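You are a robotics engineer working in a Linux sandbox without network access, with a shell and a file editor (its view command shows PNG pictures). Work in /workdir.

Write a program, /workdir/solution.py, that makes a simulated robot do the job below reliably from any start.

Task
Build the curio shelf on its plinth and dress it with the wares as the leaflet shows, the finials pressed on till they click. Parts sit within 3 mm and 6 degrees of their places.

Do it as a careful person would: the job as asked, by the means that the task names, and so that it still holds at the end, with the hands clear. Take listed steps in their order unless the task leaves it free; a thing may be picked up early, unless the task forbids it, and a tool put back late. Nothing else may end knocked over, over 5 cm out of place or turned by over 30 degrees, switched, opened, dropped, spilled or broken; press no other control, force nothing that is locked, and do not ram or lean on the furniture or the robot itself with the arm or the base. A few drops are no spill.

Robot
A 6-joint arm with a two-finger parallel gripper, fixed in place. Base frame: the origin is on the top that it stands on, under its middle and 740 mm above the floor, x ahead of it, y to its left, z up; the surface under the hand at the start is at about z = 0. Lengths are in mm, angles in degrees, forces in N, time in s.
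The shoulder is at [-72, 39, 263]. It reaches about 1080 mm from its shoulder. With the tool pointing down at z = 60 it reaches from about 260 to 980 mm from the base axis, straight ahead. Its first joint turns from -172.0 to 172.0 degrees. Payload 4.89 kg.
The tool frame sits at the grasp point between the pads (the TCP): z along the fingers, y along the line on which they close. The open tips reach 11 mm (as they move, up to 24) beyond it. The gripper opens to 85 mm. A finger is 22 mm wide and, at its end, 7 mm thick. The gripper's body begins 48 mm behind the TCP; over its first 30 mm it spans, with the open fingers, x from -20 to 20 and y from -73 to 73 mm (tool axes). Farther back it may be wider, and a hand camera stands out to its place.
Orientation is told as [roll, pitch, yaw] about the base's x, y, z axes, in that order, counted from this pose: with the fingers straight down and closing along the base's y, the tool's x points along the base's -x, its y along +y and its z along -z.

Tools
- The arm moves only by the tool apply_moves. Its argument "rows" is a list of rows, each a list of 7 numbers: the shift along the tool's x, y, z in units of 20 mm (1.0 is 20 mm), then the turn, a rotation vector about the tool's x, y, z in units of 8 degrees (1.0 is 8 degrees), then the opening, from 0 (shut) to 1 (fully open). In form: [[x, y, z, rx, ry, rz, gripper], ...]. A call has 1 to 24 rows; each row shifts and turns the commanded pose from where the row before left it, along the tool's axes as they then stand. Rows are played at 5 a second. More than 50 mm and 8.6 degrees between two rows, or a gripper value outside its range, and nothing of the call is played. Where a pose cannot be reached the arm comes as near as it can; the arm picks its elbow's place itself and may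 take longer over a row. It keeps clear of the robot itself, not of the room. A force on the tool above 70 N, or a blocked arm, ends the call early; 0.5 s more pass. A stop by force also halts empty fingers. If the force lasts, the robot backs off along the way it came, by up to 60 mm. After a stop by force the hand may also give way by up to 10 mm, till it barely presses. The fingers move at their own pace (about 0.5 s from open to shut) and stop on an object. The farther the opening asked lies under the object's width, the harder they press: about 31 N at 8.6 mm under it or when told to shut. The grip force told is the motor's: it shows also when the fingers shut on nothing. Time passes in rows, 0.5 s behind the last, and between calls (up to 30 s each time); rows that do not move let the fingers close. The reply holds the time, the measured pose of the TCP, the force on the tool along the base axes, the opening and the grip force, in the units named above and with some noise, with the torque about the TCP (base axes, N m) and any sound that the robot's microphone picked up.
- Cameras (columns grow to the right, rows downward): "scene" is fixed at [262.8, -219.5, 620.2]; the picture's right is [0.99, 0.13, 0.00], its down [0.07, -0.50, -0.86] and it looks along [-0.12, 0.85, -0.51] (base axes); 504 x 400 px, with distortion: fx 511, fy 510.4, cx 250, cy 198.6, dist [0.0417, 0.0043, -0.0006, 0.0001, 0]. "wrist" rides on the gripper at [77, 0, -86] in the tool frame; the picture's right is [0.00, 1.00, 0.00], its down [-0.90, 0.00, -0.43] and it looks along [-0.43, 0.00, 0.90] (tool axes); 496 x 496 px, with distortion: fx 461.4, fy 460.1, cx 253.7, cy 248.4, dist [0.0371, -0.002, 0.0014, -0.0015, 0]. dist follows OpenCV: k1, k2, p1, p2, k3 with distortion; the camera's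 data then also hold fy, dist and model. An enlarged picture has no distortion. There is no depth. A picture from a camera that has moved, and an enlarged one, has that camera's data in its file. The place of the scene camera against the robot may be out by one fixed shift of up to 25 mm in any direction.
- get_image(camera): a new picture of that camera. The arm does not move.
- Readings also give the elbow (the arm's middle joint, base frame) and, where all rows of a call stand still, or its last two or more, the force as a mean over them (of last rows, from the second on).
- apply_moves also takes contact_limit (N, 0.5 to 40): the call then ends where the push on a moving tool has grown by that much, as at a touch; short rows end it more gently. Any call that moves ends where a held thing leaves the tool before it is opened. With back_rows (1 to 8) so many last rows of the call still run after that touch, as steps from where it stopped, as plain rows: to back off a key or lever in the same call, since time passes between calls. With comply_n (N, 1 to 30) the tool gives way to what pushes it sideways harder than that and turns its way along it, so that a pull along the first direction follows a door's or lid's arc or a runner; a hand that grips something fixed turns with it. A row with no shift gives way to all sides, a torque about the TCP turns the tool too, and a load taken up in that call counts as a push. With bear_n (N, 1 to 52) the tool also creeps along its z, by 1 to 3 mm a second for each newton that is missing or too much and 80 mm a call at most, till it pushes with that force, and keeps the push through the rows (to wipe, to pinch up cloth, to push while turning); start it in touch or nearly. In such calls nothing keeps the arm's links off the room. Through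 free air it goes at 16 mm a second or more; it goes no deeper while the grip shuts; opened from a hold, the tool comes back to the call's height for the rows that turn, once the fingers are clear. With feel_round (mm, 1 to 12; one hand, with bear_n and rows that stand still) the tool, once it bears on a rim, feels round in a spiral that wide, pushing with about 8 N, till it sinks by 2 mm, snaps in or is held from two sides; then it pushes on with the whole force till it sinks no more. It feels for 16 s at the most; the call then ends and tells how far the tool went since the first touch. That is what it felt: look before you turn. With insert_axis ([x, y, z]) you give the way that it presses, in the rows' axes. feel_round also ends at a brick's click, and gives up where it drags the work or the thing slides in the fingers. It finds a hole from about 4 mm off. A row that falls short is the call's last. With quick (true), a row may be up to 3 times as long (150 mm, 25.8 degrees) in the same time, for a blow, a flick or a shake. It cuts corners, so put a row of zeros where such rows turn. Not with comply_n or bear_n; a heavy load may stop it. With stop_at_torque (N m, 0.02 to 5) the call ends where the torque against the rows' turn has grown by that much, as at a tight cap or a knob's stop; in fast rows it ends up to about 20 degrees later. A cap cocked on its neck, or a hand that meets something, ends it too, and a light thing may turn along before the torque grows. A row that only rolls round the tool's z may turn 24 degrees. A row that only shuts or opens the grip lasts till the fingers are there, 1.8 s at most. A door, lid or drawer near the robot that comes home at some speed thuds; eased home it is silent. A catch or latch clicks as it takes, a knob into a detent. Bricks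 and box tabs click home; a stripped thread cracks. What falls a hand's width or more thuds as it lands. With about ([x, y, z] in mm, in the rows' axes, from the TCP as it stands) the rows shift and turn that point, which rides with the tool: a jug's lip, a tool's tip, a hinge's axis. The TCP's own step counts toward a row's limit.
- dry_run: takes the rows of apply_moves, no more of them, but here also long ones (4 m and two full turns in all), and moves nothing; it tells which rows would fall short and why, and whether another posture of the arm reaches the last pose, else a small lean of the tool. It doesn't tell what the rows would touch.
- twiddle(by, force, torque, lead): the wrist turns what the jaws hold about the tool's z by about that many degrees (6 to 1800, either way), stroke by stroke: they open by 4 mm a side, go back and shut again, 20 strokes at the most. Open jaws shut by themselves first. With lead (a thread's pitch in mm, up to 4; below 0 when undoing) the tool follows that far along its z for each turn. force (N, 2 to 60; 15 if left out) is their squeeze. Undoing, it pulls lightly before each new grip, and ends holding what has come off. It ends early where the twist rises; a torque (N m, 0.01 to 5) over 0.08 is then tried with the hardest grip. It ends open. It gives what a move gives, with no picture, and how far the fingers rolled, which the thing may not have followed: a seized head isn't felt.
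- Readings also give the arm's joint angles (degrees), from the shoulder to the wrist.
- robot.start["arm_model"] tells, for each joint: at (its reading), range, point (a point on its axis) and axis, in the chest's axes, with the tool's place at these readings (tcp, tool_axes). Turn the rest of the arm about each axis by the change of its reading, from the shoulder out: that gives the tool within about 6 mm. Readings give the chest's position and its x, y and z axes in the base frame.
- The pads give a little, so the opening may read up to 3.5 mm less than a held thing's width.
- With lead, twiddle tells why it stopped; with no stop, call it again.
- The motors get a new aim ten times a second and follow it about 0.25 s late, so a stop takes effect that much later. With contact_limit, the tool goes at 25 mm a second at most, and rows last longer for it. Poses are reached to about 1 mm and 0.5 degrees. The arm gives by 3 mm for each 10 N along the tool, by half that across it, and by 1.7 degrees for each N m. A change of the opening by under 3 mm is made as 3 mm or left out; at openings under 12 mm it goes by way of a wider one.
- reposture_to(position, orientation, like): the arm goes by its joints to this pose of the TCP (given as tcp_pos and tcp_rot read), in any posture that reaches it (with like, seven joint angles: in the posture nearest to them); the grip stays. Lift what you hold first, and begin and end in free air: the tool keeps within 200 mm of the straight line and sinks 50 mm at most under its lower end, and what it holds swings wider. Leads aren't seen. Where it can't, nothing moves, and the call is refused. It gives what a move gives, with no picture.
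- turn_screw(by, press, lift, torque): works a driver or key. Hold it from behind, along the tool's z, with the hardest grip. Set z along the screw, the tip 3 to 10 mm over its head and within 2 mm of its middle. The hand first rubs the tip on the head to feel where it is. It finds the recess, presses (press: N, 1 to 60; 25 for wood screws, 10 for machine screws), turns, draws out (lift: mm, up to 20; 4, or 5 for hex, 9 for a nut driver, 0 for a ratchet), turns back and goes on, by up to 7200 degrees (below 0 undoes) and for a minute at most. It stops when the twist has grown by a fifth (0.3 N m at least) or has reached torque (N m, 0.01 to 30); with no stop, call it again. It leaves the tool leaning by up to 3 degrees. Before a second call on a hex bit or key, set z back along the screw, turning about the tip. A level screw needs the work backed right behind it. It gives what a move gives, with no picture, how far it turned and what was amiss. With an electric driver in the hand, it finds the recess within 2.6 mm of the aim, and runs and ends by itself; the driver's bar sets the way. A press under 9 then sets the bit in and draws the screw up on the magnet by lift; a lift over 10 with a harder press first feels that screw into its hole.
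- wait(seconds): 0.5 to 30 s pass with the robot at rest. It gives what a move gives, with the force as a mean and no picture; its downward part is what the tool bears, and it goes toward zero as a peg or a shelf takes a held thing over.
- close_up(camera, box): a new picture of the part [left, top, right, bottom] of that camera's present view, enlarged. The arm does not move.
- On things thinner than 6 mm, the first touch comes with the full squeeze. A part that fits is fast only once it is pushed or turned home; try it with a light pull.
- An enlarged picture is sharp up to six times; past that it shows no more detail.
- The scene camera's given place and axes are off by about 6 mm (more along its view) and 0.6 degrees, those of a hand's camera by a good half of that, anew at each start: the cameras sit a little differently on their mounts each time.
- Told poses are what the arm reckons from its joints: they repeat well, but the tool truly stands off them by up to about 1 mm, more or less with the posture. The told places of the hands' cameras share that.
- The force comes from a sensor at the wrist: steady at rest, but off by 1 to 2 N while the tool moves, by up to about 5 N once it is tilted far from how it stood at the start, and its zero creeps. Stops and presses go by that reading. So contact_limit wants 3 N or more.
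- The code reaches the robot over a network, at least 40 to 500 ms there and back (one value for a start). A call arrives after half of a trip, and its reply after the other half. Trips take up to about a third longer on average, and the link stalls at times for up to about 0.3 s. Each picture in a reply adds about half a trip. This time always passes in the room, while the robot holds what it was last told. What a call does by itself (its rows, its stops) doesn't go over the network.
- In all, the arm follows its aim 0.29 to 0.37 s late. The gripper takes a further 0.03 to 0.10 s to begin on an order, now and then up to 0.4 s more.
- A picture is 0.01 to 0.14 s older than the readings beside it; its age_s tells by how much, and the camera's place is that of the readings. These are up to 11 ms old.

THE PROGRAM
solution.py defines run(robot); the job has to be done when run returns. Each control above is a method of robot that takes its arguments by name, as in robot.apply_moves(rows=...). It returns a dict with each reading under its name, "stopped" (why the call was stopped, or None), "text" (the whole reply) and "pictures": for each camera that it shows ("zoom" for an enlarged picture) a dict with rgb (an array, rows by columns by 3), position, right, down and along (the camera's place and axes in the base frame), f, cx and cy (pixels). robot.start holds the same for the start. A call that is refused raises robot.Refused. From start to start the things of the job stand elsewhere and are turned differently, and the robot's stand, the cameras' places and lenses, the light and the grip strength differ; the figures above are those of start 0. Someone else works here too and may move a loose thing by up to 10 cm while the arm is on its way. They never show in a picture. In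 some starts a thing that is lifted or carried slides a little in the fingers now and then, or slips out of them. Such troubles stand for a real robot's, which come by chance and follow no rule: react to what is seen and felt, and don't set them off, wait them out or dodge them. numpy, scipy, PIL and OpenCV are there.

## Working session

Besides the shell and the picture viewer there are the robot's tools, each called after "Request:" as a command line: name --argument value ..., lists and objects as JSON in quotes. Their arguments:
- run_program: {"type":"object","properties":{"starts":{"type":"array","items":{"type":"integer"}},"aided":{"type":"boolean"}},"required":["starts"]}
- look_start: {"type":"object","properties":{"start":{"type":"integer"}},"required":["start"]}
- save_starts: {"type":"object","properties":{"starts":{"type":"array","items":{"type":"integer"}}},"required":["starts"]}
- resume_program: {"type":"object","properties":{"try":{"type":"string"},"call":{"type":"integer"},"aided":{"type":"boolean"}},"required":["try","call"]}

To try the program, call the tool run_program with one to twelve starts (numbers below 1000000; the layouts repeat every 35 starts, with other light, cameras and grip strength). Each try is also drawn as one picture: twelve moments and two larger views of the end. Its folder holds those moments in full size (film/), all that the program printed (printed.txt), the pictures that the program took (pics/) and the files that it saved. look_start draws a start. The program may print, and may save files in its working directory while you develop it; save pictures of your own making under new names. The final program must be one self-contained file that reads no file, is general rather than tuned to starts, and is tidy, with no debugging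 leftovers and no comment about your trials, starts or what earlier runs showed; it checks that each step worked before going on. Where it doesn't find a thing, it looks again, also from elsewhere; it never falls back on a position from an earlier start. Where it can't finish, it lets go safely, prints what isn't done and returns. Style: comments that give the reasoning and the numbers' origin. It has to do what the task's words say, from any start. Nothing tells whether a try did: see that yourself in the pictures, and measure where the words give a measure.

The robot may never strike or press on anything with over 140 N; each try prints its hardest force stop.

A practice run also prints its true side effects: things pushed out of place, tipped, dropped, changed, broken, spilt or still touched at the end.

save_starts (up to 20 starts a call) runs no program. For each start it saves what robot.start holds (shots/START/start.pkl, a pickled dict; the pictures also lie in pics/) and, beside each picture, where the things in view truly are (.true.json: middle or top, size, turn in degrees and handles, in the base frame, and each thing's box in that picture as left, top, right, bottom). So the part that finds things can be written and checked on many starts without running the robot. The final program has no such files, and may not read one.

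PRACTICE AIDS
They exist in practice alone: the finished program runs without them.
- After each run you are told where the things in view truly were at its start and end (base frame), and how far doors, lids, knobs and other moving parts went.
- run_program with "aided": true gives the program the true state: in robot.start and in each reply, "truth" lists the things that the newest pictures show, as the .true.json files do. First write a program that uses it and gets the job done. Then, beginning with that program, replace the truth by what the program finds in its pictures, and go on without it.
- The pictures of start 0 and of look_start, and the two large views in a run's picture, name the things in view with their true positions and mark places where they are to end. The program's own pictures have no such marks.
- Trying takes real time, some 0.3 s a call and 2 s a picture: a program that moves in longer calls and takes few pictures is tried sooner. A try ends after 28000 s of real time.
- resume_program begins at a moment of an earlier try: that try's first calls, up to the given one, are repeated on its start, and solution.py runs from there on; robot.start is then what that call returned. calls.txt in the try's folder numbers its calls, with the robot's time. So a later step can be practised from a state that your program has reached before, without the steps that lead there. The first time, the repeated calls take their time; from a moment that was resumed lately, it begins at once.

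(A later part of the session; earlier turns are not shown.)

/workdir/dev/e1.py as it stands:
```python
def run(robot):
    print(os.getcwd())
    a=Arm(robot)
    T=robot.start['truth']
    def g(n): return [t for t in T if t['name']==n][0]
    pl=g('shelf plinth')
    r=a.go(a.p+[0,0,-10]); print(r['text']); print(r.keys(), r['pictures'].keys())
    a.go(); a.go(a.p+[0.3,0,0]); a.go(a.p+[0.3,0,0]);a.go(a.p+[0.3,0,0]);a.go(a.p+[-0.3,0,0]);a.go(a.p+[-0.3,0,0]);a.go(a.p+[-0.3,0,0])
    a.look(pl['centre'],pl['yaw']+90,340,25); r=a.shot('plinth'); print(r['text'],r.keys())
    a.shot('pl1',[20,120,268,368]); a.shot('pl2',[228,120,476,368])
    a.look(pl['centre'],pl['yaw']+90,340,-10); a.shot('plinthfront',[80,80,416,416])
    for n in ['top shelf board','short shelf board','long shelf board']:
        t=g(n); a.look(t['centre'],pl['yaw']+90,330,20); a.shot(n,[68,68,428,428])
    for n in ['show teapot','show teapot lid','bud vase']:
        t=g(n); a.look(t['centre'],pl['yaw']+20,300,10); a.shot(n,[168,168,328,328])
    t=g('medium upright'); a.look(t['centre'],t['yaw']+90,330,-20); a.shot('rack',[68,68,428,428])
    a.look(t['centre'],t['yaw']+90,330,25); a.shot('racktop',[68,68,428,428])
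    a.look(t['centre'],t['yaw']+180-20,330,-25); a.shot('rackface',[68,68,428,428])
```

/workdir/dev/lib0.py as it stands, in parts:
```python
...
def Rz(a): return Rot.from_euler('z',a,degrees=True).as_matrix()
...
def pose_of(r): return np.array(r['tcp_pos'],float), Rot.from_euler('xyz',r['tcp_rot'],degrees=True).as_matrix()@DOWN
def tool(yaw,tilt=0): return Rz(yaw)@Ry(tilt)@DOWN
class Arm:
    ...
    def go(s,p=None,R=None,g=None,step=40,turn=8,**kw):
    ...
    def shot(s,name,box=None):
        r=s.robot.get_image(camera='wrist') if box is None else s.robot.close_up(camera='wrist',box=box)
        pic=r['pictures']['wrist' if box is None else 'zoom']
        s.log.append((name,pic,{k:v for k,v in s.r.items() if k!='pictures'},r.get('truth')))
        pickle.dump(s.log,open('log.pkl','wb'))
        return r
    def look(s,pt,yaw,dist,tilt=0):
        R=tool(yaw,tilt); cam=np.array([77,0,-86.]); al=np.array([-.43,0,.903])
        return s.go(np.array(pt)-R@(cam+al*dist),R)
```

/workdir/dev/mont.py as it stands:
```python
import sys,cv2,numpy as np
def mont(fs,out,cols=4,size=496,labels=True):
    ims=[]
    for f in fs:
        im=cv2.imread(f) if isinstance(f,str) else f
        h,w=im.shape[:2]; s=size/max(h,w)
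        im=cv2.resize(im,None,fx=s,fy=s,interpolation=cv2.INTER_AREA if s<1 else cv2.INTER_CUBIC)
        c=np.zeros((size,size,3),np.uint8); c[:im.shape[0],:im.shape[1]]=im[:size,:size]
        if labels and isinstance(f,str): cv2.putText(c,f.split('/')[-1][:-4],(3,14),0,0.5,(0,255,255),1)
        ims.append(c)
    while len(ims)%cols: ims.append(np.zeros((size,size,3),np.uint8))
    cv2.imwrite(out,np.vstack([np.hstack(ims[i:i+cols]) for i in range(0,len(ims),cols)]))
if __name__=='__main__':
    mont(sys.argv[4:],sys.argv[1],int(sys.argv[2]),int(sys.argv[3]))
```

View /workdir/v/a.png

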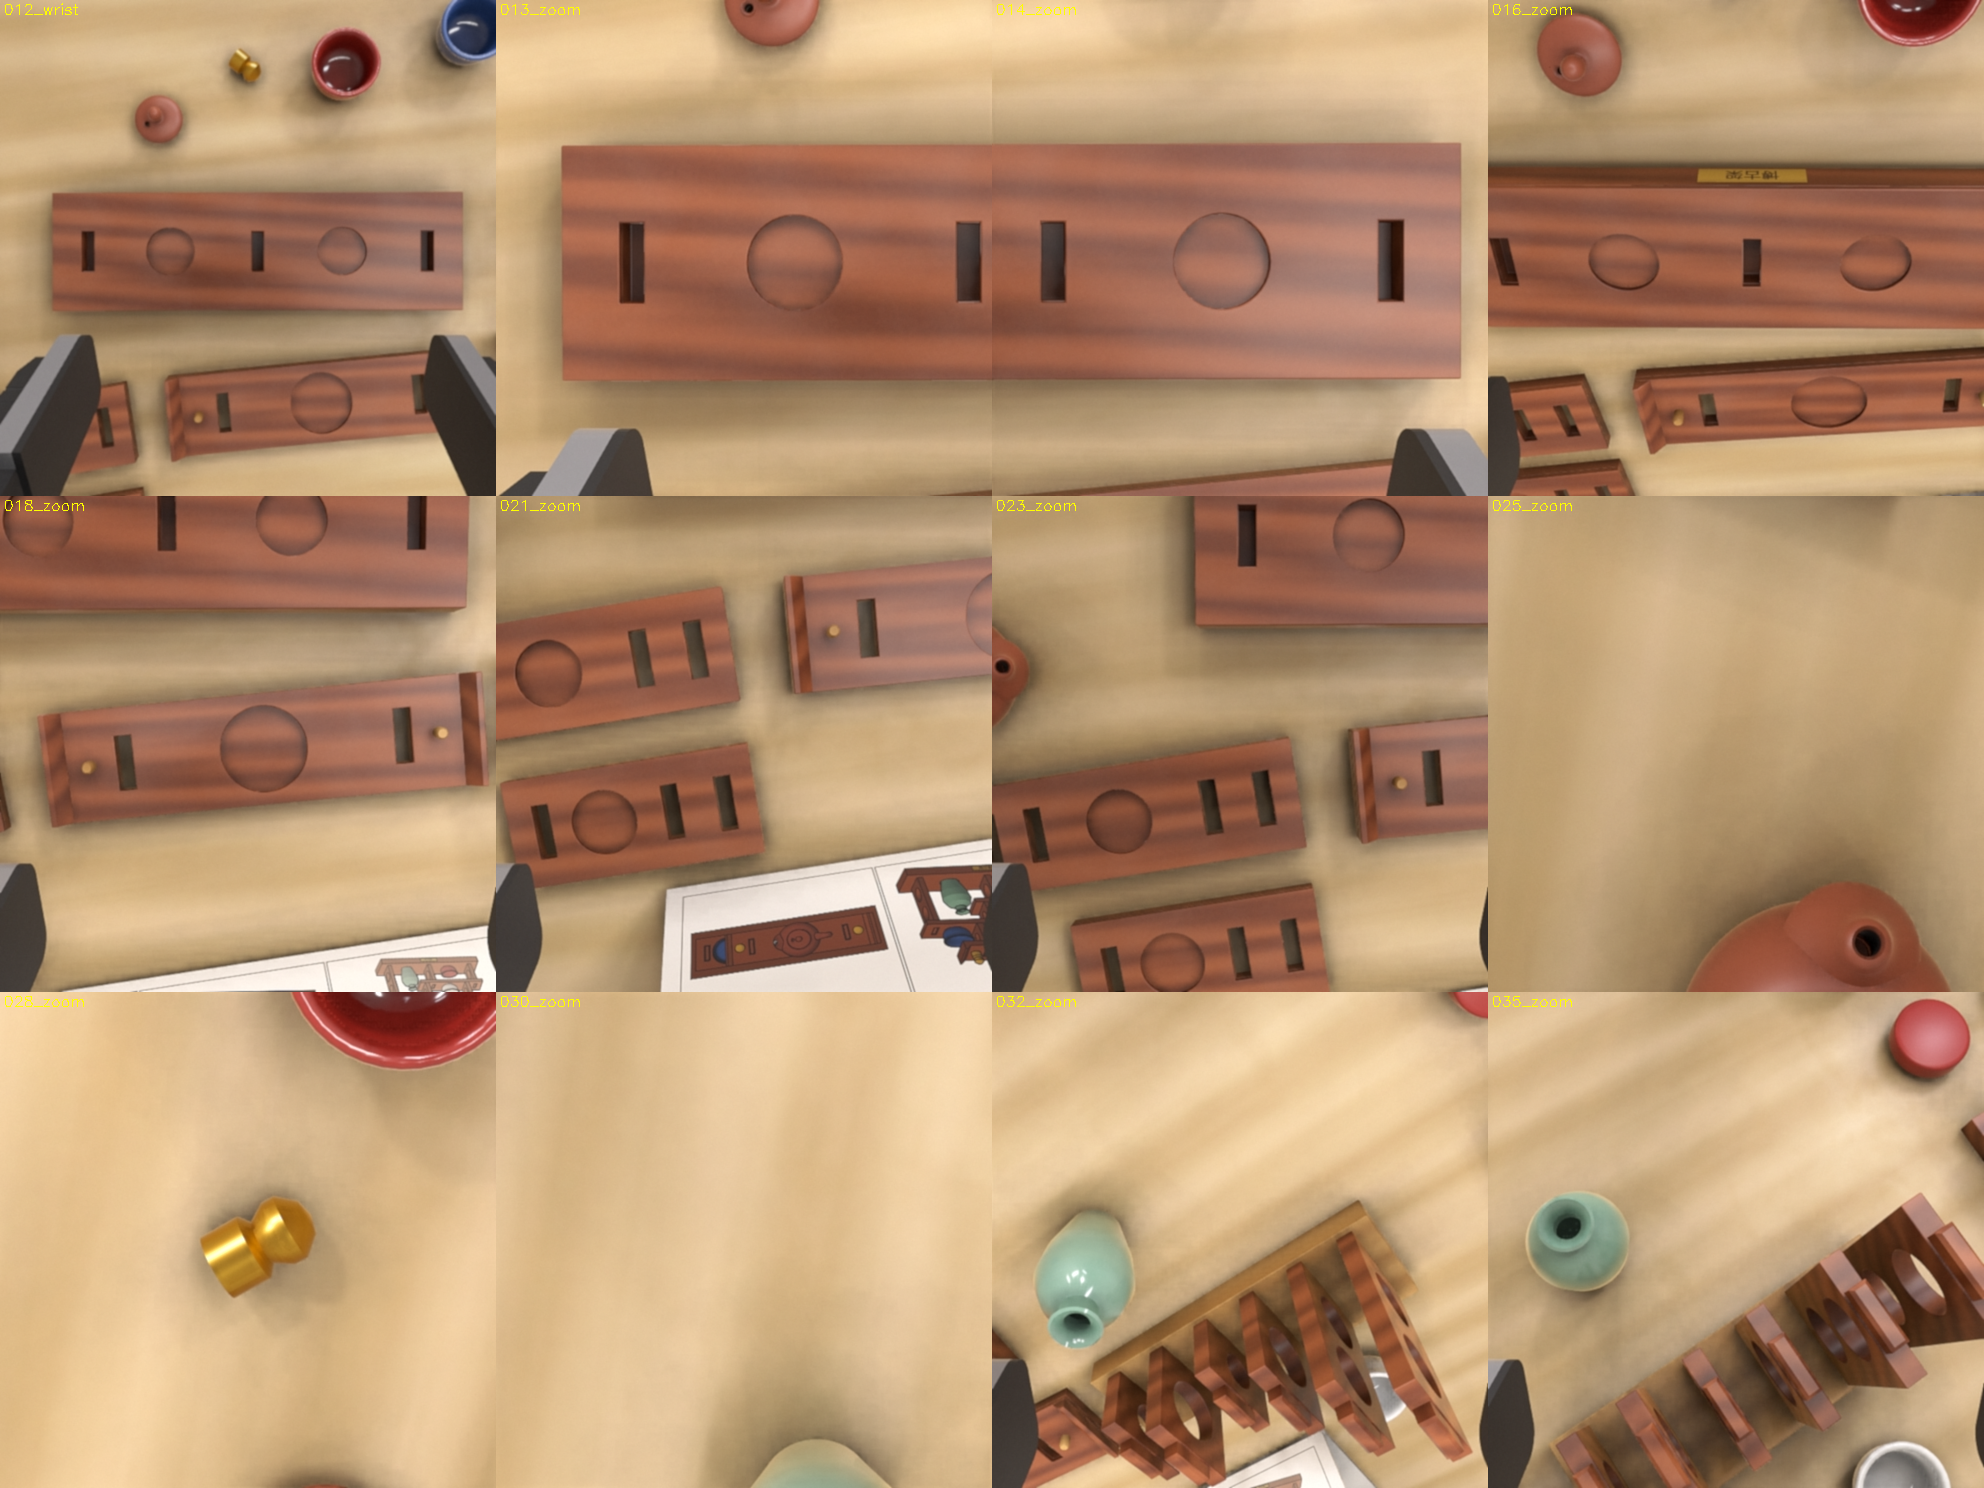

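```bash
cd /workdir; sed -n '/go \[146/,/go \[240/p' runs/005_start20/printed.txt | head; cat > dev/util.py <<'E'
import numpy as np, cv2, pickle
def project(pic,P):
    P=np.asarray(P,float); d=P-pic['position']
    R=np.array([pic['right'],pic['down'],pic['along']])
    u,s,vt=np.linalg.svd(R); R=u@vt
    c=d@R.T; x=c[...,0]/c[...,2]; y=c[...,1]/c[...,2]
    if 'dist' in pic:
        k1,k2,p1,p2,k3=pic['dist']; r2=x*x+y*y; g=1+r2*(k1+r2*(k2+r2*k3))
        x,y=x*g+2*p1*x*y+p2*(r2+2*x*x), y*g+p1*(r2+2*y*y)+2*p2*x*y
    return np.stack([pic['f']*x+pic['cx'],pic.get('fy',pic['f'])*y+pic['cy']],-1)
def ortho(pic,o,ax,ay,xr,yr,res=0.25,grid=10):
    xs=np.arange(xr[0],xr[1]+1e-6,res); ys=np.arange(yr[1],yr[0]-1e-6,-res)
    P=np.array(o)+xs[None,:,None]*np.array(ax)+ys[:,None,None]*np.array(ay)
    uv=project(pic,P).astype(np.float32)
    im=cv2.remap(pic['rgb'][...,::-1].copy(),uv[...,0],uv[...,1],cv2.INTER_CUBIC)
    return im,xs,ys
def ticks(im,xs,ys,grid=10):
    im=im.copy()
    for i,x in enumerate(xs):
        if abs(x/grid-round(x/grid))<1e-4:
            cv2.line(im,(i,0),(i,8),(255,0,0),1); cv2.putText(im,'%d'%round(x),(i-10,20),0,0.35,(255,0,0),1)
    for i,y in enumerate(ys):
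        if abs(y/grid-round(y/grid))<1e-4:
            cv2.line(im,(0,i),(8,i),(255,0,0),1); cv2.putText(im,'%d'%round(y),(10,i+4),0,0.35,(255,0,0),1)
    return im
def edges(prof,xs,thr=3):
    from scipy.ndimage import gaussian_filter1d as gf
    g=np.linalg.norm(gf(prof.astype(float),1.5,axis=0,order=1),axis=1); gl=gf(prof.astype(float).mean(1),1.5,order=1)
    out=[]
    for i in range(1,len(g)-1):
        if g[i]>thr and g[i]>=g[i-1] and g[i]>g[i+1]:
            d=0.5*(g[i-1]-g[i+1])/(g[i-1]-2*g[i]+g[i+1])
            out.append('%.2f(%+d)'%(xs[i]+d*(xs[1]-xs[0]),g[i]*np.sign(gl[i])))
    return ' '.join(out)
E
cat > dev/m1.py <<'E'
from util import *
L=pickle.load(open('../runs/005_start20/log.pkl','rb'))
D={n:p for n,p,r,t in L}
def ax(y): y=np.radians(y); return np.array([np.cos(y),np.sin(y),0]),np.array([-np.sin(y),np.cos(y),0])
for n,o,y,w in [('plinth',(256,624,22),36,150),('pl1',(256,624,22),36,150),('pl2',(256,624,22),36,150),('top shelf board',(153,687,10),41,120),('short shelf board',(247,884,10),45,75),('short shelf board',(322,845,10),45,100),('long shelf board',(322,845,10),45,100)]:
    a,b=ax(y); im,xs,ys=ortho(D[n],o,a,b,(-w,w),(-50,50),0.1)
    print(n,o); m=np.abs(ys)<1.5
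    print('  x',edges(im[m].mean(0),xs,1.5))
    for x0 in {'plinth':[-120,0,120,-60],'pl1':[120,0,61],'pl2':[-120,-60],'top shelf board':[-70,0,70]}.get(n,[-52,-20,16,44] if o[0]==247 else [44,72,0]):
        m=np.abs(xs-x0)<1.5; print('  y',x0,edges(im[:,m].mean(1),ys,1.5))
E
cd dev; python3 m1.py
```

```text
go [146.23 696.32 230.4 ] err [ 0.97 -0.02  0.8 ] [ 0.27 -0.04 -0.23] F [0.6, 0.1, 0.3] gap 85.0 0.1 t 16.2 None
go [240.23 893.32 226.4 ] err [-30.83 -68.62   2.7 ] [ 0.49  0.01 -0.2 ] F [0.3, -0.3, -0.2] gap 85.0 0.1 t 17.8 None
plinth (256, 624, 22)
  x -149.69(-2) -129.11(-12) -124.80(+4) -124.44(+3) -120.46(+6) -120.00(+7) -81.89(-5) -80.49(+4) -9.03(-5) -8.46(-6) 0.10(+5) 40.48(-3) 74.59(+4) 111.10(-6) 118.05(+2) 118.76(+2) 119.62(+5) 120.10(+5) 140.36(+2) 140.87(+2)
  y -120 43.37(+2) 42.90(+2) 16.42(-3) -12.82(+3) -39.87(+2) -40.40(+3) -41.10(+1)
  y 0 48.20(-1) 44.04(-1) 16.06(-2) 15.52(-2) -12.59(+3) -13.04(+3) -40.24(+1)
  y 120 43.15(+1) 15.56(-3) -12.86(+2) -13.35(+2) -39.83(+3) -40.31(+3) -40.96(+1)
  y -60 42.67(+1) 42.09(+1) 18.44(-3) 17.89(-2) -15.18(+1) -40.07(+2)
pl1 (256, 624, 22)
  x -12.71(+46) -12.18(-3) -8.95(-12) -7.95(+2) -0.08(+10) 40.33(-5) 42.57(+1) 71.93(-1) 73.67(-4) 74.48(+12) 75.32(-1) 110.93(-12) 115.19(+4) 115.94(-8) 118.57(+5) 119.84(+15) 120.74(-2) 140.24(+7)
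  y 120 44.01(+3) 43.47(-3) 15.95(-6) -12.80(+4) -40.12(+5) -41.56(+1)
  y 0 43.72(-5) 43.02(+1) 15.75(-5) -11.71(-1) -12.69(+6) -40.01(+4) -41.24(+1)
  y 61 43.61(-3) 18.70(-1) 16.73(+2) -10.52(-1) -10.80(-1) -11.11(-1) -12.16(-1) -14.14(-1) -15.09(+8) -40.13(+3) -41.48(+1)
pl2 (256, 624, 22)
  x -149.82(-5) -149.29(+2) -129.44(-22) -128.20(-2) -124.74(+4) -123.89(+2) -122.92(+2) -122.20(+2) -120.26(+12) -81.89(-15) -80.96(+8) -79.43(+2) -47.97(-2) -47.16(+3) -9.02(-13) -8.10(+3) -1.03(-1) -0.30(+12) 16.69(+2) 17.23(-44)
  y -120 48.04(-1) 44.15(-3) 43.42(+7) 16.44(-6) -11.65(-2) -12.86(+5) -40.10(+6)
  y -60 43.94(-5) 43.25(+5) 18.33(-5) -13.91(-2) -15.04(+4) -40.20(+4)
top shelf board (153, 687, 10)
  x -119.30(-2) -118.27(+2) -115.88(-9) -106.90(+7) -98.85(+2) -98.33(+2) -97.84(+1) -95.19(-3) -94.82(-3) -94.18(-2) -93.83(-2) -91.72(+1) -80.95(-11) -79.91(+1) -77.76(+1) -77.20(+1) -71.88(+7) -26.92(-7) -25.72(+1) -23.99(+1) 18.29(+6) 63.32(-9) 72.36(+10) 98.25(-3) 107.30(+3) 109.82(-2)
  y -70 40.04(-1) 34.55(-1) 34.22(-1) 32.00(-1) 31.09(+2) -26.18(-2) -27.01(+1)
  y 0 34.62(-1) 34.33(-1) 32.08(-3) 25.19(-4) -19.59(+5) -26.36(+2)
  y 70 35.22(-1) 34.82(-1) 32.54(-2) 17.84(-8) -11.09(+8) -17.90(+1) -25.02(-1)
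short shelf board (247, 884, 10)
  x -72.90(-1) -72.05(-1) -69.24(-4) -57.52(-9) -55.08(+1) -49.77(+4) -29.61(-9) -22.63(+1) -20.80(+7) -6.21(-5) -4.48(+1) -4.02(+1) 26.52(-2) 27.63(+7) 38.24(-8) 45.41(+2) 47.10(+7) 60.39(-3) 63.80(+1) 65.65(+2) 67.04(+3) 67.86(-35)
  y -52 48.72(-9) 47.72(+8) 42.76(-18) 41.46(+2) 31.22(+3) 16.82(-5) -12.05(+6) -26.46(-3) -27.56(+3) -48.41(-1) -49.20(+3)
  y -20 42.78(-16) 41.45(+1) 40.57(+1) 31.20(+2) -27.35(+2) -45.95(-2) -48.95(+4)
  y 16 31.16(-1) 18.31(-5) 15.57(+1) 14.49(+1) 13.74(+1) -14.02(+5) -27.21(+2) -45.48(-1) -48.99(+5)
  y 44 37.10(-1) 31.33(-2) 16.64(-8) -12.16(+10) -27.36(+3) -46.21(-2) -48.85(+4)
short shelf board (322, 845, 10)
  x -95.01(-2) -94.17(+1) -81.22(-7) -72.19(+6) -53.14(-7) -44.14(+6) -17.78(-3) -15.79(+1) -15.32(+1) -14.94(+1) 12.97(-2) 14.87(-3) 15.96(+9) 25.96(-24)
  y 44 
  y 72 
  y 0 34.16(-2) 31.75(+5) 19.77(-4) -9.93(-1) -10.82(-1) -13.10(-1) -14.19(+8) -25.92(+2)
long shelf board (322, 845, 10)
  x -96.83(-1) -94.28(+1) -80.73(-9) -72.16(+7) -52.73(-9) -45.07(+4) -17.50(-3) 13.30(-1) 16.37(+5) 39.11(-7) 44.23(+1) 47.78(+6) 62.92(-7) 66.22(-11)
  y 44 17.24(-7) 15.38(-2) -11.47(+9) -26.48(+2)
  y 72 29.17(+4) 26.81(-1) 26.30(-1) 26.04(-1) 25.41(-1) 25.08(-1) 24.54(-1) 24.15(-1) 23.77(-1) 23.22(-1) 22.89(-1) 22.36(-1)
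  y 0 31.62(+2) 19.85(-6) 18.75(+1) -11.28(-1) -14.30(+5) -26.50(+1)
```

```bash
cd /workdir/dev; python3 - <<'E'
import pickle
L=pickle.load(open('../runs/005_start20/log.pkl','rb'))
for i in (5,10):
    print(L[i][2]['text']); print(L[i][2].keys())
print({k:v for k,v in L[1][1].items() if k!='rgb'})
print({k:v for k,v in L[0][1].items() if k!='rgb'})
print(L[0][3])
E
cat > e2.py <<'E'
def run(robot):
    a=Arm(robot)
    T=robot.start['truth']
    def g(n): return [t for t in T if t['name']==n][0]
    def zoom(name,pt,k):
        R=pose_of(a.r)[1]; c=pose_of(a.r)[0]+R@[77,0,-86]; d=R.T@(np.array(pt)-c)
        al=d@[-.43,0,.903]; u=253.7+461*d[1]/al; v=248.4+461*(d@[-.903,0,-.43])/al; h=248/k
        a.shot(name,[int(u-h),int(v-h),int(u+h),int(v+h)])
    t=g('tallest upright'); c=np.array(t['centre']); y=t['yaw']
    a.look(c+[0,0,10],y,330,-40); zoom('tallest',c,2); zoom('tenon',c+[0,0,58],6)
    a.look(c+[0,0,60],y+75,230,-40); zoom('tenon side',c+[0,0,58],6)
    t=g('medium upright'); c=np.array(t['centre'])
    a.look(c,y+90,330,-40); zoom('rack',c,1.6)
    a.look(c,y+90,380,25); zoom('racktop',c,1.6)
    t=g('bud vase'); c=np.array(t['centre'])
    a.go(a.p+[0,0,30])
    a.look(c,y+90,330,-40); zoom('vase',c,3.5)
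    c=np.array([225,409,14.]); a.look(c,y+90,330,-40); zoom('cup',c,5)
    c=np.array(g('show teapot lid')['centre']); a.look(c,y+70,330,-40); zoom('lid',c,6)
    a.look(c,y+70,280,15); zoom('lid',c,6)
    c=np.array(g('show teapot')['centre']); a.look(c,y+70,330,-30); zoom('pot',c,3)
    a.look(c,y,330,-30); zoom('pot',c,3)
    c=np.array(g('top shelf board')['centre'])+Rz(41)@[92,0,5]; a.look(c,y+90,330,-30); zoom('pin',c,6)
E
cat lib0.py e2.py > ../solution.py
```

```text
t: 17.8
tcp_pos: [209.4, 824.7, 229.1]
tcp_rot: [-0.3, 19.6, 125.7]
ft_force: [0.3, -0.3, -0.2]
moment: [0.02, 0.04, 0.04]
finger_gap: 85.0
grasp_force: 0.1
joint angles: [74.9, 73.0, 0.0, 3.5, 64.1, 105.3, -49.2]
elbow: [158.9, 393.9, 386.9]
out of reach, approached as far as the arm can: row 4 (row 4: joint 3 at its end (1 is at the shoulder); short by 4.0 mm and 0.0 degrees)
joints allow a turn about the tool's z of: [220.0, -120.0]
chest position: [0.2, -0.1, 263.1]
chest axes: [[1.0, 0.0, 0.0], [0.0, 1.0, 0.0], [0.0, 0.0, 1.0]]
dict_keys(['stopped', 'text', 't', 'tcp_pos', 'tcp_rot', 'ft_force', 'moment', 'finger_gap', 'grasp_force', 'joint angles', 'elbow', 'out of reach, approached as far as the arm can', "joints allow a turn about the tool's z of", 'chest position', 'chest axes', 'truth'])
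t: 29.6
tcp_pos: [36.1, 365.7, 227.6]
tcp_rot: [5.4, -7.5, 101.3]
ft_force: [-0.5, 0.2, -0.3]
moment: [-0.03, -0.05, -0.02]
finger_gap: 85.0
grasp_force: 0.1
joint angles: [66.0, -16.3, 0.0, 138.6, 125.3, 81.3, -35.4]
elbow: [5.0, -106.0, 671.0]
out of reach, approached as far as the arm can: row 7 (row 7: the arm would meet the robot's body; short by 3.0 mm and 5.0 degrees)
joints allow a turn about the tool's z of: [210.0, -140.0]
chest position: [0.2, -0.1, 263.1]
chest axes: [[1.0, 0.0, 0.0], [0.0, 1.0, 0.0], [0.0, 0.0, 1.0]]
dict_keys(['stopped', 'text', 't', 'tcp_pos', 'tcp_rot', 'ft_force', 'moment', 'finger_gap', 'grasp_force', 'joint angles', 'elbow', 'out of reach, approached as far as the arm can', "joints allow a turn about the tool's z of", 'chest position', 'chest axes', 'truth'])
{'position': array([256.9, 621.2, 350.5]), 'right': array([-0.8111, -0.5849,  0.0026]), 'down': array([-0.5849,  0.8111,  0.0088]), 'along': array([-0.0072,  0.0056, -1.    ]), 'f': 922.6, 'cx': 464.7, 'cy': 257.0, 'age_s': 0.037}
{'position': array([256.9, 621.3, 350.4]), 'right': array([-0.811 , -0.585 ,  0.0029]), 'down': array([-0.585 ,  0.811 ,  0.0082]), 'along': array([-0.0072,  0.0049, -1.    ]), 'f': 461.4, 'cx': 253.7, 'cy': 248.4, 'fy': 460.1, 'dist': array([ 0.0371, -0.002 ,  0.0014, -0.0015,  0.    ]), 'model': 'radial', 'age_s': 0.024}
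[{'name': 'shelf plinth', 'centre': [256.0, 624.0, 11.0], 'size': [290.0, 84.0, 22.0], 'yaw': 36.0, 'tilt': 0, 'foot_top_z': [0.0, 22.0]}, {'name': 'medium upright', 'centre': [-27.0, 510.0, 48.0], 'size': [10.0, 58.0, 78.0], 'yaw': 46.0, 'tilt': 0, 'foot_top_z': [9.0, 87.0]}, {'name': 'medium upright', 'centre': [17.0, 556.0, 48.0], 'size': [10.0, 58.0, 78.0], 'yaw': 46.0, 'tilt': 0, 'foot_top_z': [9.0, 87.0]}, {'name': 'tallest upright', 'centre': [-72.0, 464.0, 73.0], 'size': [10.0, 58.0, 128.0], 'yaw': 46.0, 'tilt': 0, 'foot_top_z': [9.0, 137.0]}, {'name': 'short upright', 'centre': [39.0, 579.0, 38.0], 'size': [10.0, 58.0, 58.0], 'yaw': 46.0, 'tilt': 0, 'foot_top_z': [9.0, 67.0]}, {'name': 'tall upright', 'centre': [-49.0, 487.0, 63.0], 'size': [10.0, 58.0, 108.0], 'yaw': 46.0, 'tilt': 0, 'foot_top_z': [9.0, 117.0]}, {'name': 'short upright', 'centre': [-5.0, 533.0, 38.0], 'size': [10.0, 58.0, 58.0], 'yaw': 46.0, 'tilt': 0, 'foot_top_z': [9.0, 67.0]}, {'name': 'long shelf board', 'centre': [322.0, 845.0, 5.0], 'size': [180.0, 58.0, 10.0], 'yaw': 45.0, 'tilt': 0, 'foot_top_z': [0.0, 10.0]}, {'name': 'short shelf board', 'centre': [247.0, 884.0, 5.0], 'size': [130.0, 58.0, 10.0], 'yaw': 45.0, 'tilt': 0, 'foot_top_z': [0.0, 10.0]}, {'name': 'top shelf board', 'centre': [153.0, 687.0, 9.0], 'size': [224.0, 58.0, 18.0], 'yaw': 41.0, 'tilt': 0, 'foot_top_z': [0.0, 18.0]}, {'name': 'show cup', 'centre': [283.0, 481.0, 14.0], 'size': [48.0, 48.0, 28.0], 'yaw': 171.0, 'tilt': 0, 'foot_top_z': [0.0, 28.0]}, {'name': 'show cup', 'centre': [-101.0, 555.0, 14.0], 'size': [48.0, 48.0, 28.0], 'yaw': 78.0, 'tilt': 0, 'foot_top_z': [0.0, 28.0]}, {'name': 'show cup', 'centre': [225.0, 409.0, 14.0], 'size': [48.0, 48.0, 28.0], 'yaw': -43.0, 'tilt': 0, 'foot_top_z': [0.0, 28.0]}, {'name':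 'bud vase', 'centre': [79.0, 473.0, 40.0], 'size': [48.0, 46.0, 81.0], 'yaw': -180.0, 'tilt': 0, 'foot_top_z': [0.0, 81.0]}, {'name': 'show teapot', 'centre': [436.0, 837.0, 25.0], 'size': [91.0, 63.0, 50.0], 'yaw': -138.0, 'tilt': 0, 'foot_top_z': [0.0, 50.0], 'handles': [[466.0, 863.0, 31.0]]}, {'name': 'show teapot lid', 'centre': [372.0, 587.0, 14.0], 'size': [34.0, 34.0, 27.0], 'yaw': 67.0, 'tilt': 0, 'foot_top_z': [0.0, 27.0]}]
```

Request:
run_program --starts '[20]' --aided true

```text
start 20: the program crashed; ended at 2 s after 2 calls; force stops 0; side effects: none; picture: runs/006_start20/film.png
truly, at the start (base frame, mm): shelf plinth middle [256.0, 624.0, 11.0], turned 36.0 degrees; medium upright middle [-27.0, 510.0, 48.0], turned 46.0 degrees; medium upright middle [17.0, 556.0, 48.0], turned 46.0 degrees; tallest upright middle [-72.0, 464.0, 73.0], turned 46.0 degrees; short upright middle [39.0, 579.0, 38.0], turned 46.0 degrees; tall upright middle [-49.0, 487.0, 63.0], turned 46.0 degrees; short upright middle [-5.0, 533.0, 38.0], turned 46.0 degrees; long shelf board middle [322.0, 845.0, 5.0], turned 45.0 degrees; short shelf board middle [247.0, 884.0, 5.0], turned 45.0 degrees; top shelf board middle [153.0, 687.0, 9.0], turned 41.0 degrees; show cup middle [283.0, 481.0, 14.0], turned 171.0 degrees; show cup middle [-101.0, 555.0, 14.0], turned 78.0 degrees; show cup middle [225.0, 409.0, 14.0], turned -43.0 degrees; bud vase middle [79.0, 473.0, 40.0], turned -180.0 degrees; show teapot middle [436.0, 837.0, 25.0], turned -138.0 degrees; show teapot lid middle [372.0, 587.0, 14.0], turned 67.0 degrees
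truly, at the end (base frame, mm): shelf plinth middle [256.0, 624.0, 11.0], turned 36.0 degrees; medium upright middle [-27.0, 510.0, 48.0], turned 46.0 degrees; medium upright middle [17.0, 556.0, 48.0], turned 46.0 degrees; tallest upright middle [-72.0, 464.0, 73.0], turned 46.0 degrees; short upright middle [39.0, 579.0, 38.0], turned 46.0 degrees; tall upright middle [-49.0, 487.0, 63.0], turned 46.0 degrees; short upright middle [-5.0, 533.0, 38.0], turned 46.0 degrees; long shelf board middle [322.0, 845.0, 5.0], turned 45.0 degrees; short shelf board middle [247.0, 884.0, 5.0], turned 45.0 degrees; top shelf board middle [153.0, 687.0, 9.0], turned 41.0 degrees; show cup middle [283.0, 481.0, 14.0], turned 171.0 degrees; show cup middle [-101.0, 555.0, 14.0], turned 78.0 degrees; show cup middle [225.0, 409.0, 14.0], turned -43.0 degrees; bud vase middle [79.0, 473.0, 40.0], turned -180.0 degrees; show teapot middle [436.0, 837.0, 25.0], turned -138.0 degrees; show teapot lid middle [372.0, 587.0, 14.0], turned 67.0 degrees
go [-201.19  330.22  203.68] err [478.09 -21.72 111.52] [-12.25  28.89 -33.65] F [0.1, 0.3, 0.0] gap 85.0 0.0 t 1.7 None
Traceback (most recent call last):
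  File "solution.py", line 50, in run
    a.look(c+[0,0,10],y,330,-40); zoom('tallest',c,2); zoom('tenon',c+[0,0,58],6)
                                  ~~~~^^^^^^^^^^^^^^^
  File "solution.py", line 48, in zoom
    a.shot(name,[int(u-h),int(v-h),int(u+h),int(v+h)])
    ~~~~~~^^^^^^^^^^^^^^^^^^^^^^^^^^^^^^^^^^^^^^^^^^^^
  File "solution.py", line 33, in shot
    r=s.robot.get_image(camera='wrist') if box is None else s.robot.close_up(camera='wrist',box=box)
                                                            ~~~~~~~~~~~~~~~~^^^^^^^^^^^^^^^^^^^^^^^^
Refused: 802 is not a number from 0 to 496
```

```bash
cd /workdir/dev; cat >> lib0.py <<'E'
J0=np.array([60.,0,263.])
def post(p,R):
    z=R[:,2]; W=p-242*z-J0; rho=np.hypot(W[0],W[1])
    q1=np.arctan2(W[1],W[0])-np.arcsin(134/rho)
    r=np.array([np.cos(q1),np.sin(q1),0]); n=np.array([-r[1],r[0],0])
    e=np.cross(z,n); e/=np.linalg.norm(e)
    return np.array([q1,W@r,p[2],np.arctan2(-e[2],e@r),np.arccos(z@n),np.arctan2(np.cross(-e,R[:,0])@z,-e@R[:,0])])
def unpost(u):
    q1,rho,h,pit,q6,q7=u
    r=np.array([np.cos(q1),np.sin(q1),0]); n=np.array([-r[1],r[0],0]); k=np.array([0,0,1.])
    e=r*np.cos(pit)-k*np.sin(pit); z=n*np.cos(q6)+np.cross(n,e)*np.sin(q6)
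    x=-e*np.cos(q7)-np.cross(z,e)*np.sin(q7)
    p=J0+rho*r+134*n+242*z; p[2]=h
    return p,np.column_stack([x,np.cross(z,x),z])
def travel(s,p,R):
    a,b=post(s.p,s.R),post(np.array(p,float),R)
    for n in range(1,200):
        P=[unpost(a+(b-a)*i/n) for i in range(n+1)]
        rows=[[*(A[1].T@(B[0]-A[0])/20),*(Rot.from_matrix(A[1].T@B[1]).as_rotvec(degrees=True)/8),s.g] for A,B in zip(P,P[1:])]
        r=np.array(rows)
        if np.linalg.norm(r[:,:3],axis=1).max()<2.4 and np.linalg.norm(r[:,3:6],axis=1).max()<1.05: break
    for i in range(0,n,24):
        s.r=s.robot.apply_moves(rows=r[i:i+24].tolist())
        bad=s.r['stopped'] or 'out of reach' in s.r['text']
        if bad: break
    pm,Rm=pose_of(s.r)
    print('tr',p,'err',pm-p,Rot.from_matrix(Rm@R.T).as_rotvec(degrees=True),'t',s.r['t'],s.r['stopped'])
    if bad: s.p,s.R=pm,Rm; print(s.r['text'])
    else: s.p,s.R=np.array(p,float),R
Arm.travel=travel
def look(s,pt,yaw,dist,tilt=0):
    R=tool(yaw,tilt); cam=np.array([77,0,-86.]); al=np.array([-.43,0,.903])
    return s.travel(np.array(pt)-R@(cam+al*dist),R)
Arm.look=look
def zoom(a,name,pt,k):
    R=pose_of(a.r)[1]; c=pose_of(a.r)[0]+R@[77,0,-86]; d=R.T@(np.array(pt)-c)
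    al=d@[-.43,0,.903]; u=253.7+461*d[1]/al; v=248.4+461*(d@[-.903,0,-.43])/al; h=248/k
    u=np.clip(u,h,496-h); v=np.clip(v,h,496-h)
    a.shot(name,[int(u-h),int(v-h),int(u+h),int(v+h)])
Arm.zoom=zoom
def scene(a,name,pt,k):
    c=a.robot.start['pictures']['scene']; d=np.array(pt)-c['position']; al=d@c['along']
    u=c['cx']+c['f']*(d@c['right'])/al; v=c['cy']+c['f']*(d@c['down'])/al; w=252/k;h=200/k
    u=np.clip(u,w,504-w); v=np.clip(v,h,400-h)
    r=a.robot.close_up(camera='scene',box=[int(u-w),int(v-h),int(u+w),int(v+h)])
    a.log.append((name,r['pictures']['zoom'],{k:v for k,v in a.r.items() if k!='pictures'},r.get('truth')))
    pickle.dump(a.log,open('log.pkl','wb'))
Arm.scene=scene
E
cat > e2.py <<'E'
def run(robot):
    a=Arm(robot); zoom=a.zoom; t0=time.time()
    T=robot.start['truth']
    def g(n): return [t for t in T if t['name']==n][0]
    t=g('tallest upright'); c=np.array(t['centre']); y=t['yaw']
    a.look(c+[0,0,10],y,300,-35); zoom('tallest',c,2); zoom('tenon',c+[0,0,58],6)
    a.look(c+[0,0,60],y+75,230,-30); zoom('tenon side',c+[0,0,58],6)
    t=g('medium upright'); c=np.array(t['centre'])
    a.look(c,y+90,330,-30); zoom('rack',c,1.6)
    a.look(c,y+90,350,25); zoom('racktop',c,1.6)
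    t=g('bud vase'); c=np.array(t['centre'])
    a.look(c,y+70,330,-35); zoom('vase',c,3.5)
    c=np.array([225,409,14.]); a.look(c,y+90,330,-35); zoom('cup',c,5)
    c=np.array(g('show teapot lid')['centre']); a.look(c,y+70,330,-35); zoom('lid',c,6)
    c=np.array(g('show teapot')['centre']); a.look(c,y+70,330,-30); zoom('pot',c,3)
    a.look(c,y,330,-30); zoom('pot',c,3)
    a.look(c,y,330,0); zoom('pot',c,3)
    c=np.array(g('top shelf board')['centre'])+Rz(41)@[92,0,5]; a.look(c,y+90,330,-30); zoom('pin',c,6)
    for yaw,gr in [(5,1),(95,1),(95,0.5),(95,0)]:
        a.travel([215,500,150],tool(yaw)); a.go(g=gr); a.go(); a.scene('grip',a.p+[0,0,70],2.2); a.shot('fing')
    a.scene('arm',a.p,1.01)
    print(time.time()-t0)
    rng=np.random.default_rng(0); p0=a.p.copy()
    for i in range(12):
        a.go(p0+rng.uniform(-1,1,3)*[2,2,0]+[0,0,(i%2)*5]); 
        if i%3==0: a.go()
    for i in range(8):
        a.go(p0+rng.uniform(-1,1,3)*60); a.go()
E
cat lib0.py e2.py > ../solution.py
```

```text
(no output)
```

Request:
run_program --starts '[20]' --aided true

```text
start 20: the program ran to its end; ended at 77 s after 76 calls; force stops 0; side effects: none; picture: runs/007_start20/film.png
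truly, at the start (base frame, mm): shelf plinth middle [256.0, 624.0, 11.0], turned 36.0 degrees; medium upright middle [-27.0, 510.0, 48.0], turned 46.0 degrees; medium upright middle [17.0, 556.0, 48.0], turned 46.0 degrees; tallest upright middle [-72.0, 464.0, 73.0], turned 46.0 degrees; short upright middle [39.0, 579.0, 38.0], turned 46.0 degrees; tall upright middle [-49.0, 487.0, 63.0], turned 46.0 degrees; short upright middle [-5.0, 533.0, 38.0], turned 46.0 degrees; long shelf board middle [322.0, 845.0, 5.0], turned 45.0 degrees; short shelf board middle [247.0, 884.0, 5.0], turned 45.0 degrees; top shelf board middle [153.0, 687.0, 9.0], turned 41.0 degrees; show cup middle [283.0, 481.0, 14.0], turned 171.0 degrees; show cup middle [-101.0, 555.0, 14.0], turned 78.0 degrees; show cup middle [225.0, 409.0, 14.0], turned -43.0 degrees; bud vase middle [79.0, 473.0, 40.0], turned -180.0 degrees; show teapot middle [436.0, 837.0, 25.0], turned -138.0 degrees; show teapot lid middle [372.0, 587.0, 14.0], turned 67.0 degrees
truly, at the end (base frame, mm): shelf plinth middle [256.0, 624.0, 11.0], turned 36.0 degrees; medium upright middle [-27.0, 510.0, 48.0], turned 46.0 degrees; medium upright middle [17.0, 556.0, 48.0], turned 46.0 degrees; tallest upright middle [-72.0, 464.0, 73.0], turned 46.0 degrees; short upright middle [39.0, 579.0, 38.0], turned 46.0 degrees; tall upright middle [-49.0, 487.0, 63.0], turned 46.0 degrees; short upright middle [-5.0, 533.0, 38.0], turned 46.0 degrees; long shelf board middle [322.0, 845.0, 5.0], turned 45.0 degrees; short shelf board middle [247.0, 884.0, 5.0], turned 45.0 degrees; top shelf board middle [153.0, 687.0, 9.0], turned 41.0 degrees; show cup middle [283.0, 481.0, 14.0], turned 171.0 degrees; show cup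 middle [-101.0, 555.0, 14.0], turned 78.0 degrees; show cup middle [225.0, 409.0, 14.0], turned -43.0 degrees; bud vase middle [79.0, 473.0, 40.0], turned -180.0 degrees; show teapot middle [436.0, 837.0, 25.0], turned -138.0 degrees; show teapot lid middle [372.0, 587.0, 14.0], turned 67.0 degrees
  500.68 155.  ] err [0.3  0.12 0.4 ] [ 0.19  0.12 -0.2 ] F [-0.2, 0.4, -0.4] gap 0.0 16.5 t 55.1 None
go [215.46 499.53 150.  ] err [0.14 0.27 0.4 ] [ 0.09  0.11 -0.2 ] F [-0.2, 0.5, -0.2] gap 0.0 17.1 t 56.1 None
go [216.92 500.74 155.  ] err [-0.22  0.36  0.6 ] [ 0.19  0.12 -0.2 ] F [-0.4, 0.7, -0.6] gap 0.0 16.8 t 57.1 None
go [216.92 500.74 155.  ] err [-0.22  0.36  0.5 ] [ 0.19  0.12 -0.2 ] F [-0.2, 0.5, -0.4] gap 0.0 17.2 t 58.0 None
go [215.75 499.56 150.  ] err [-0.15  0.34  0.2 ] [ 0.09  0.11 -0.2 ] F [0.0, 0.3, -0.1] gap 0.0 16.6 t 58.9 None
go [215.89 500.1  155.  ] err [-0.19  0.1   0.1 ] [ 0.19  0.12 -0.2 ] F [-0.2, 0.5, -0.5] gap 0.0 16.9 t 59.8 None
go [213.3  546.74 202.09] err [ 0.2  -0.24  0.51] [ 0.09  0.11 -0.2 ] F [0.0, -0.1, -0.2] gap 0.0 16.8 t 60.9 None
go [213.3  546.74 202.09] err [0.1  0.06 0.51] [ 0.19  0.12 -0.2 ] F [0.0, -0.1, -0.4] gap 0.0 16.9 t 61.9 None
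go [197.94 508.58 128.62] err [ 0.46  0.12 -0.02] [ 0.19  0.12 -0.2 ] F [-0.1, 1.0, -0.2] gap 0.0 16.9 t 63.2 None
go [197.94 508.58 128.62] err [ 0.56  0.12 -0.02] [ 0.19  0.12 -0.2 ] F [0.0, 0.7, 0.0] gap 0.0 16.9 t 64.1 None
go [226.32 480.55 136.99] err [-0.12 -0.15 -0.19] [ 0.28  0.22 -0.2 ] F [-0.1, 0.9, -0.4] gap 0.0 16.6 t 65.2 None
go [226.32 480.55 136.99] err [-0.22  0.15 -0.19] [ 0.19  0.12 -0.2 ] F [-0.1, 0.8, -0.6] gap 0.0 16.4 t 66.1 None
go [261.83 467.26 164.78] err [-0.03 -0.46 -0.08] [ 0.18  0.22 -0.2 ] F [-0.3, 0.4, -0.7] gap 0.0 16.8 t 67.2 None
go [261.83 467.26 164.78] err [-0.03  0.04 -0.08] [ 0.19  0.12 -0.2 ] F [-0.3, 0.0, -0.8] gap 0.0 16.7 t 68.1 None
go [165.08 539.92 184.45] err [-0.58  0.28  0.05] [ 0.1   0.01 -0.2 ] F [0.2, 0.2, -0.1] gap 0.0 16.4 t 69.7 None
go [165.08 539.92 184.45] err [-0.18  0.28  0.05] [ 0.19  0.12 -0.2 ] F [0.1, 0.0, 0.0] gap 0.0 16.8 t 70.6 None
go [183.72 545.18  97.03] err [-0.02  0.02  0.77] [ 0.08  0.21 -0.2 ] F [-0.1, 0.4, 0.0] gap 0.0 17.1 t 71.9 None
go [183.72 545.18  97.03] err [-0.42 -0.08  0.47] [ 0.19  0.12 -0.2 ] F [-0.3, 0.1, 0.1] gap 0.0 17.1 t 72.8 None
go [195.33 458.03 144.04] err [-0.63 -0.23  0.06] [ 0.29  0.13 -0.2 ] F [0.0, 0.4, -0.5] gap 0.0 16.1 t 74.1 None
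go [195.33 458.03 144.04] err [-0.43 -0.13  0.36] [ 0.19  0.12 -0.2 ] F [0.0, 0.3, -0.5] gap 0.0 16.3 t 75.0 None
go [250.56 467.68  96.24] err [-0.46  0.22  0.16] [ 0.07  0.31 -0.2 ] F [0.3, 0.2, -0.4] gap 0.0 16.7 t 76.2 None
go [250.56 467.68  96.24] err [-0.56  0.22  0.16] [ 0.19  0.12 -0.2 ] F [0.0, 0.1, -0.3] gap 0.0 17.0 t 77.1 None
```

```bash
cd /workdir; head -38 runs/007_start20/printed.txt | cut -c1-150; python3 dev/mont.py v/a.png 4 420 $(ls runs/007_start20/pics/*zoom.png | head -16)
```

```text
tr [-175.26  357.07  204.64] err [0.26 0.73 0.46] [-0.13  0.01 -0.26] t 3.7 None
tr [-30.89 395.59 227.44] err [-0.01  0.41  0.66] [ 0.09 -0.15 -0.  ] t 7.0 None
tr [ 89.68 397.33 199.14] err [-0.18  0.07 -0.04] [0.21 0.22 0.1 ] t 8.4 None
tr [-49.02 531.26 287.56] err [0.22 0.14 0.64] [-0.07  0.06 -0.24] t 10.8 None
tr [155.61 315.93 176.43] err [-0.21  0.87 -0.03] [0.02 0.19 0.01] t 14.1 None
tr [350.71 287.6  150.43] err [ 0.09 -0.1  -0.23] [ 0.28  0.29 -0.  ] t 15.9 None
tr [448.61 429.93 150.43] err [-0.61 -0.33 -0.23] [0.09 0.04 0.1 ] t 17.5 None
tr [507.1  691.22 176.14] err [ 0.4  -0.32  0.16] [-0.22 -0.01  0.05] t 19.7 None
tr [323.33 720.32 176.14] err [ 0.27 -0.22  0.96] [ 0.11  0.26 -0.05] t 22.5 None
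tr [390.92 790.31 236.99] err [ 0.28 -0.31  1.11] [ 0.14 -0.14  0.2 ] t 24.1 None
tr [339.11 634.68 165.14] err [0.39 0.12 0.76] [ 0.26 -0.11 -0.05] t 27.3 None
tr [215, 500, 150] err [0.  0.2 0.4] [ 0.39  0.13 -0.1 ] t 31.6 None
go [215. 500. 150.] err [0.2 0.2 0.3] [ 0.29  0.13 -0.  ] F [0.1, 0.4, -0.1] gap 85.0 0.1 t 32.5 None
go [215. 500. 150.] err [0.2 0.2 0.3] [ 0.29  0.13 -0.  ] F [0.1, 0.2, -0.1] gap 85.0 0.1 t 33.4 None
tr [215, 500, 150] err [0.1 0.3 0.2] [ 0.19  0.12 -0.1 ] t 36.5 None
go [215. 500. 150.] err [0.1 0.3 0.2] [ 0.19  0.12 -0.2 ] F [0.2, 0.1, -0.4] gap 85.0 0.1 t 37.4 None
go [215. 500. 150.] err [0.1 0.3 0.2] [ 0.19  0.12 -0.2 ] F [-0.2, 0.2, -0.5] gap 85.0 0.0 t 38.3 None
tr [215, 500, 150] err [0.1 0.3 0.2] [ 0.19  0.12 -0.2 ] t 39.4 None
go [215. 500. 150.] err [0.1 0.3 0.2] [ 0.19  0.12 -0.2 ] F [0.3, 0.2, -0.3] gap 42.3 0.0 t 40.7 None
go [215. 500. 150.] err [0.1 0.3 0.2] [ 0.19  0.12 -0.2 ] F [0.4, 0.4, -0.5] gap 42.3 0.0 t 41.6 None
tr [215, 500, 150] err [0.1 0.3 0.2] [ 0.19  0.12 -0.2 ] t 42.7 None
go [215. 500. 150.] err [0.1 0.3 0.2] [ 0.19  0.12 -0.2 ] F [0.2, 0.1, -0.6] gap 0.0 16.5 t 43.8 None
go [215. 500. 150.] err [0.1 0.3 0.2] [ 0.19  0.12 -0.2 ] F [0.5, 0.0, -0.4] gap 0.0 16.8 t 44.7 None
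18.84824252128601
go [215.55 499.08 150.  ] err [-0.65  0.12  0.2 ] [ 0.19  0.12 -0.2 ] F [0.4, 0.3, -0.5] gap 0.0 16.6 t 45.9 None
go [215.55 499.08 150.  ] err [-0.65  0.12  0.2 ] [ 0.19  0.12 -0.2 ] F [0.2, 0.0, -0.5] gap 0.0 17.2 t 46.8 None
go [213.07 501.25 155.  ] err [-0.07 -0.15  0.4 ] [ 0.19  0.12 -0.2 ] F [0.1, -0.4, -0.9] gap 0.0 16.5 t 47.8 None
go [215.43 500.92 150.  ] err [-0.53  0.68  0.1 ] [ 0.08  0.21 -0.2 ] F [0.0, 0.3, 0.2] gap 0.0 16.3 t 48.7 None
go [216.74 501.26 155.  ] err [-0.04  0.44  0.1 ] [ 0.19  0.12 -0.2 ] F [0.2, 0.1, -0.9] gap 0.0 16.9 t 49.6 None
go [216.74 501.26 155.  ] err [-0.04  0.44  0.  ] [ 0.19  0.12 -0.2 ] F [0.0, 0.1, -0.6] gap 0.0 16.7 t 50.5 None
go [216.43 498.13 150.  ] err [-0.33  0.17  0.7 ] [ 0.19  0.12 -0.2 ] F [-0.1, -0.1, 0.1] gap 0.0 16.8 t 51.4 None
go [213.7  501.45 155.  ] err [-0.    0.15  0.6 ] [ 0.19  0.12 -0.2 ] F [0.3, 0.5, -0.3] gap 0.0 16.7 t 52.3 None
go [214.2  499.69 150.  ] err [-0.4   0.01  0.2 ] [ 0.09  0.11 -0.2 ] F [0.3, 0.2, -0.1] gap 0.0 17.2 t 53.3 None
go [214.2  499.69 150.  ] err [-0.4   0.11  0.2 ] [ 0.19  0.12 -0.2 ] F [-0.1, 0.3, 0.0] gap 0.0 16.8 t 54.2 None
go [213.5  500.68 155.  ] err [0.3  0.12 0.4 ] [ 0.19  0.12 -0.2 ] F [-0.2, 0.4, -0.4] gap 0.0 16.5 t 55.1 None
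go [215.46 499.53 150.  ] err [0.14 0.27 0.4 ] [ 0.09  0.11 -0.2 ] F [-0.2, 0.5, -0.2] gap 0.0 17.1 t 56.1 None
go [216.92 500.74 155.  ] err [-0.22  0.36  0.6 ] [ 0.19  0.12 -0.2 ] F [-0.4, 0.7, -0.6] gap 0.0 16.8 t 57.1 None
go [216.92 500.74 155.  ] err [-0.22  0.36  0.5 ] [ 0.19  0.12 -0.2 ] F [-0.2, 0.5, -0.4] gap 0.0 17.2 t 58.0 None
```

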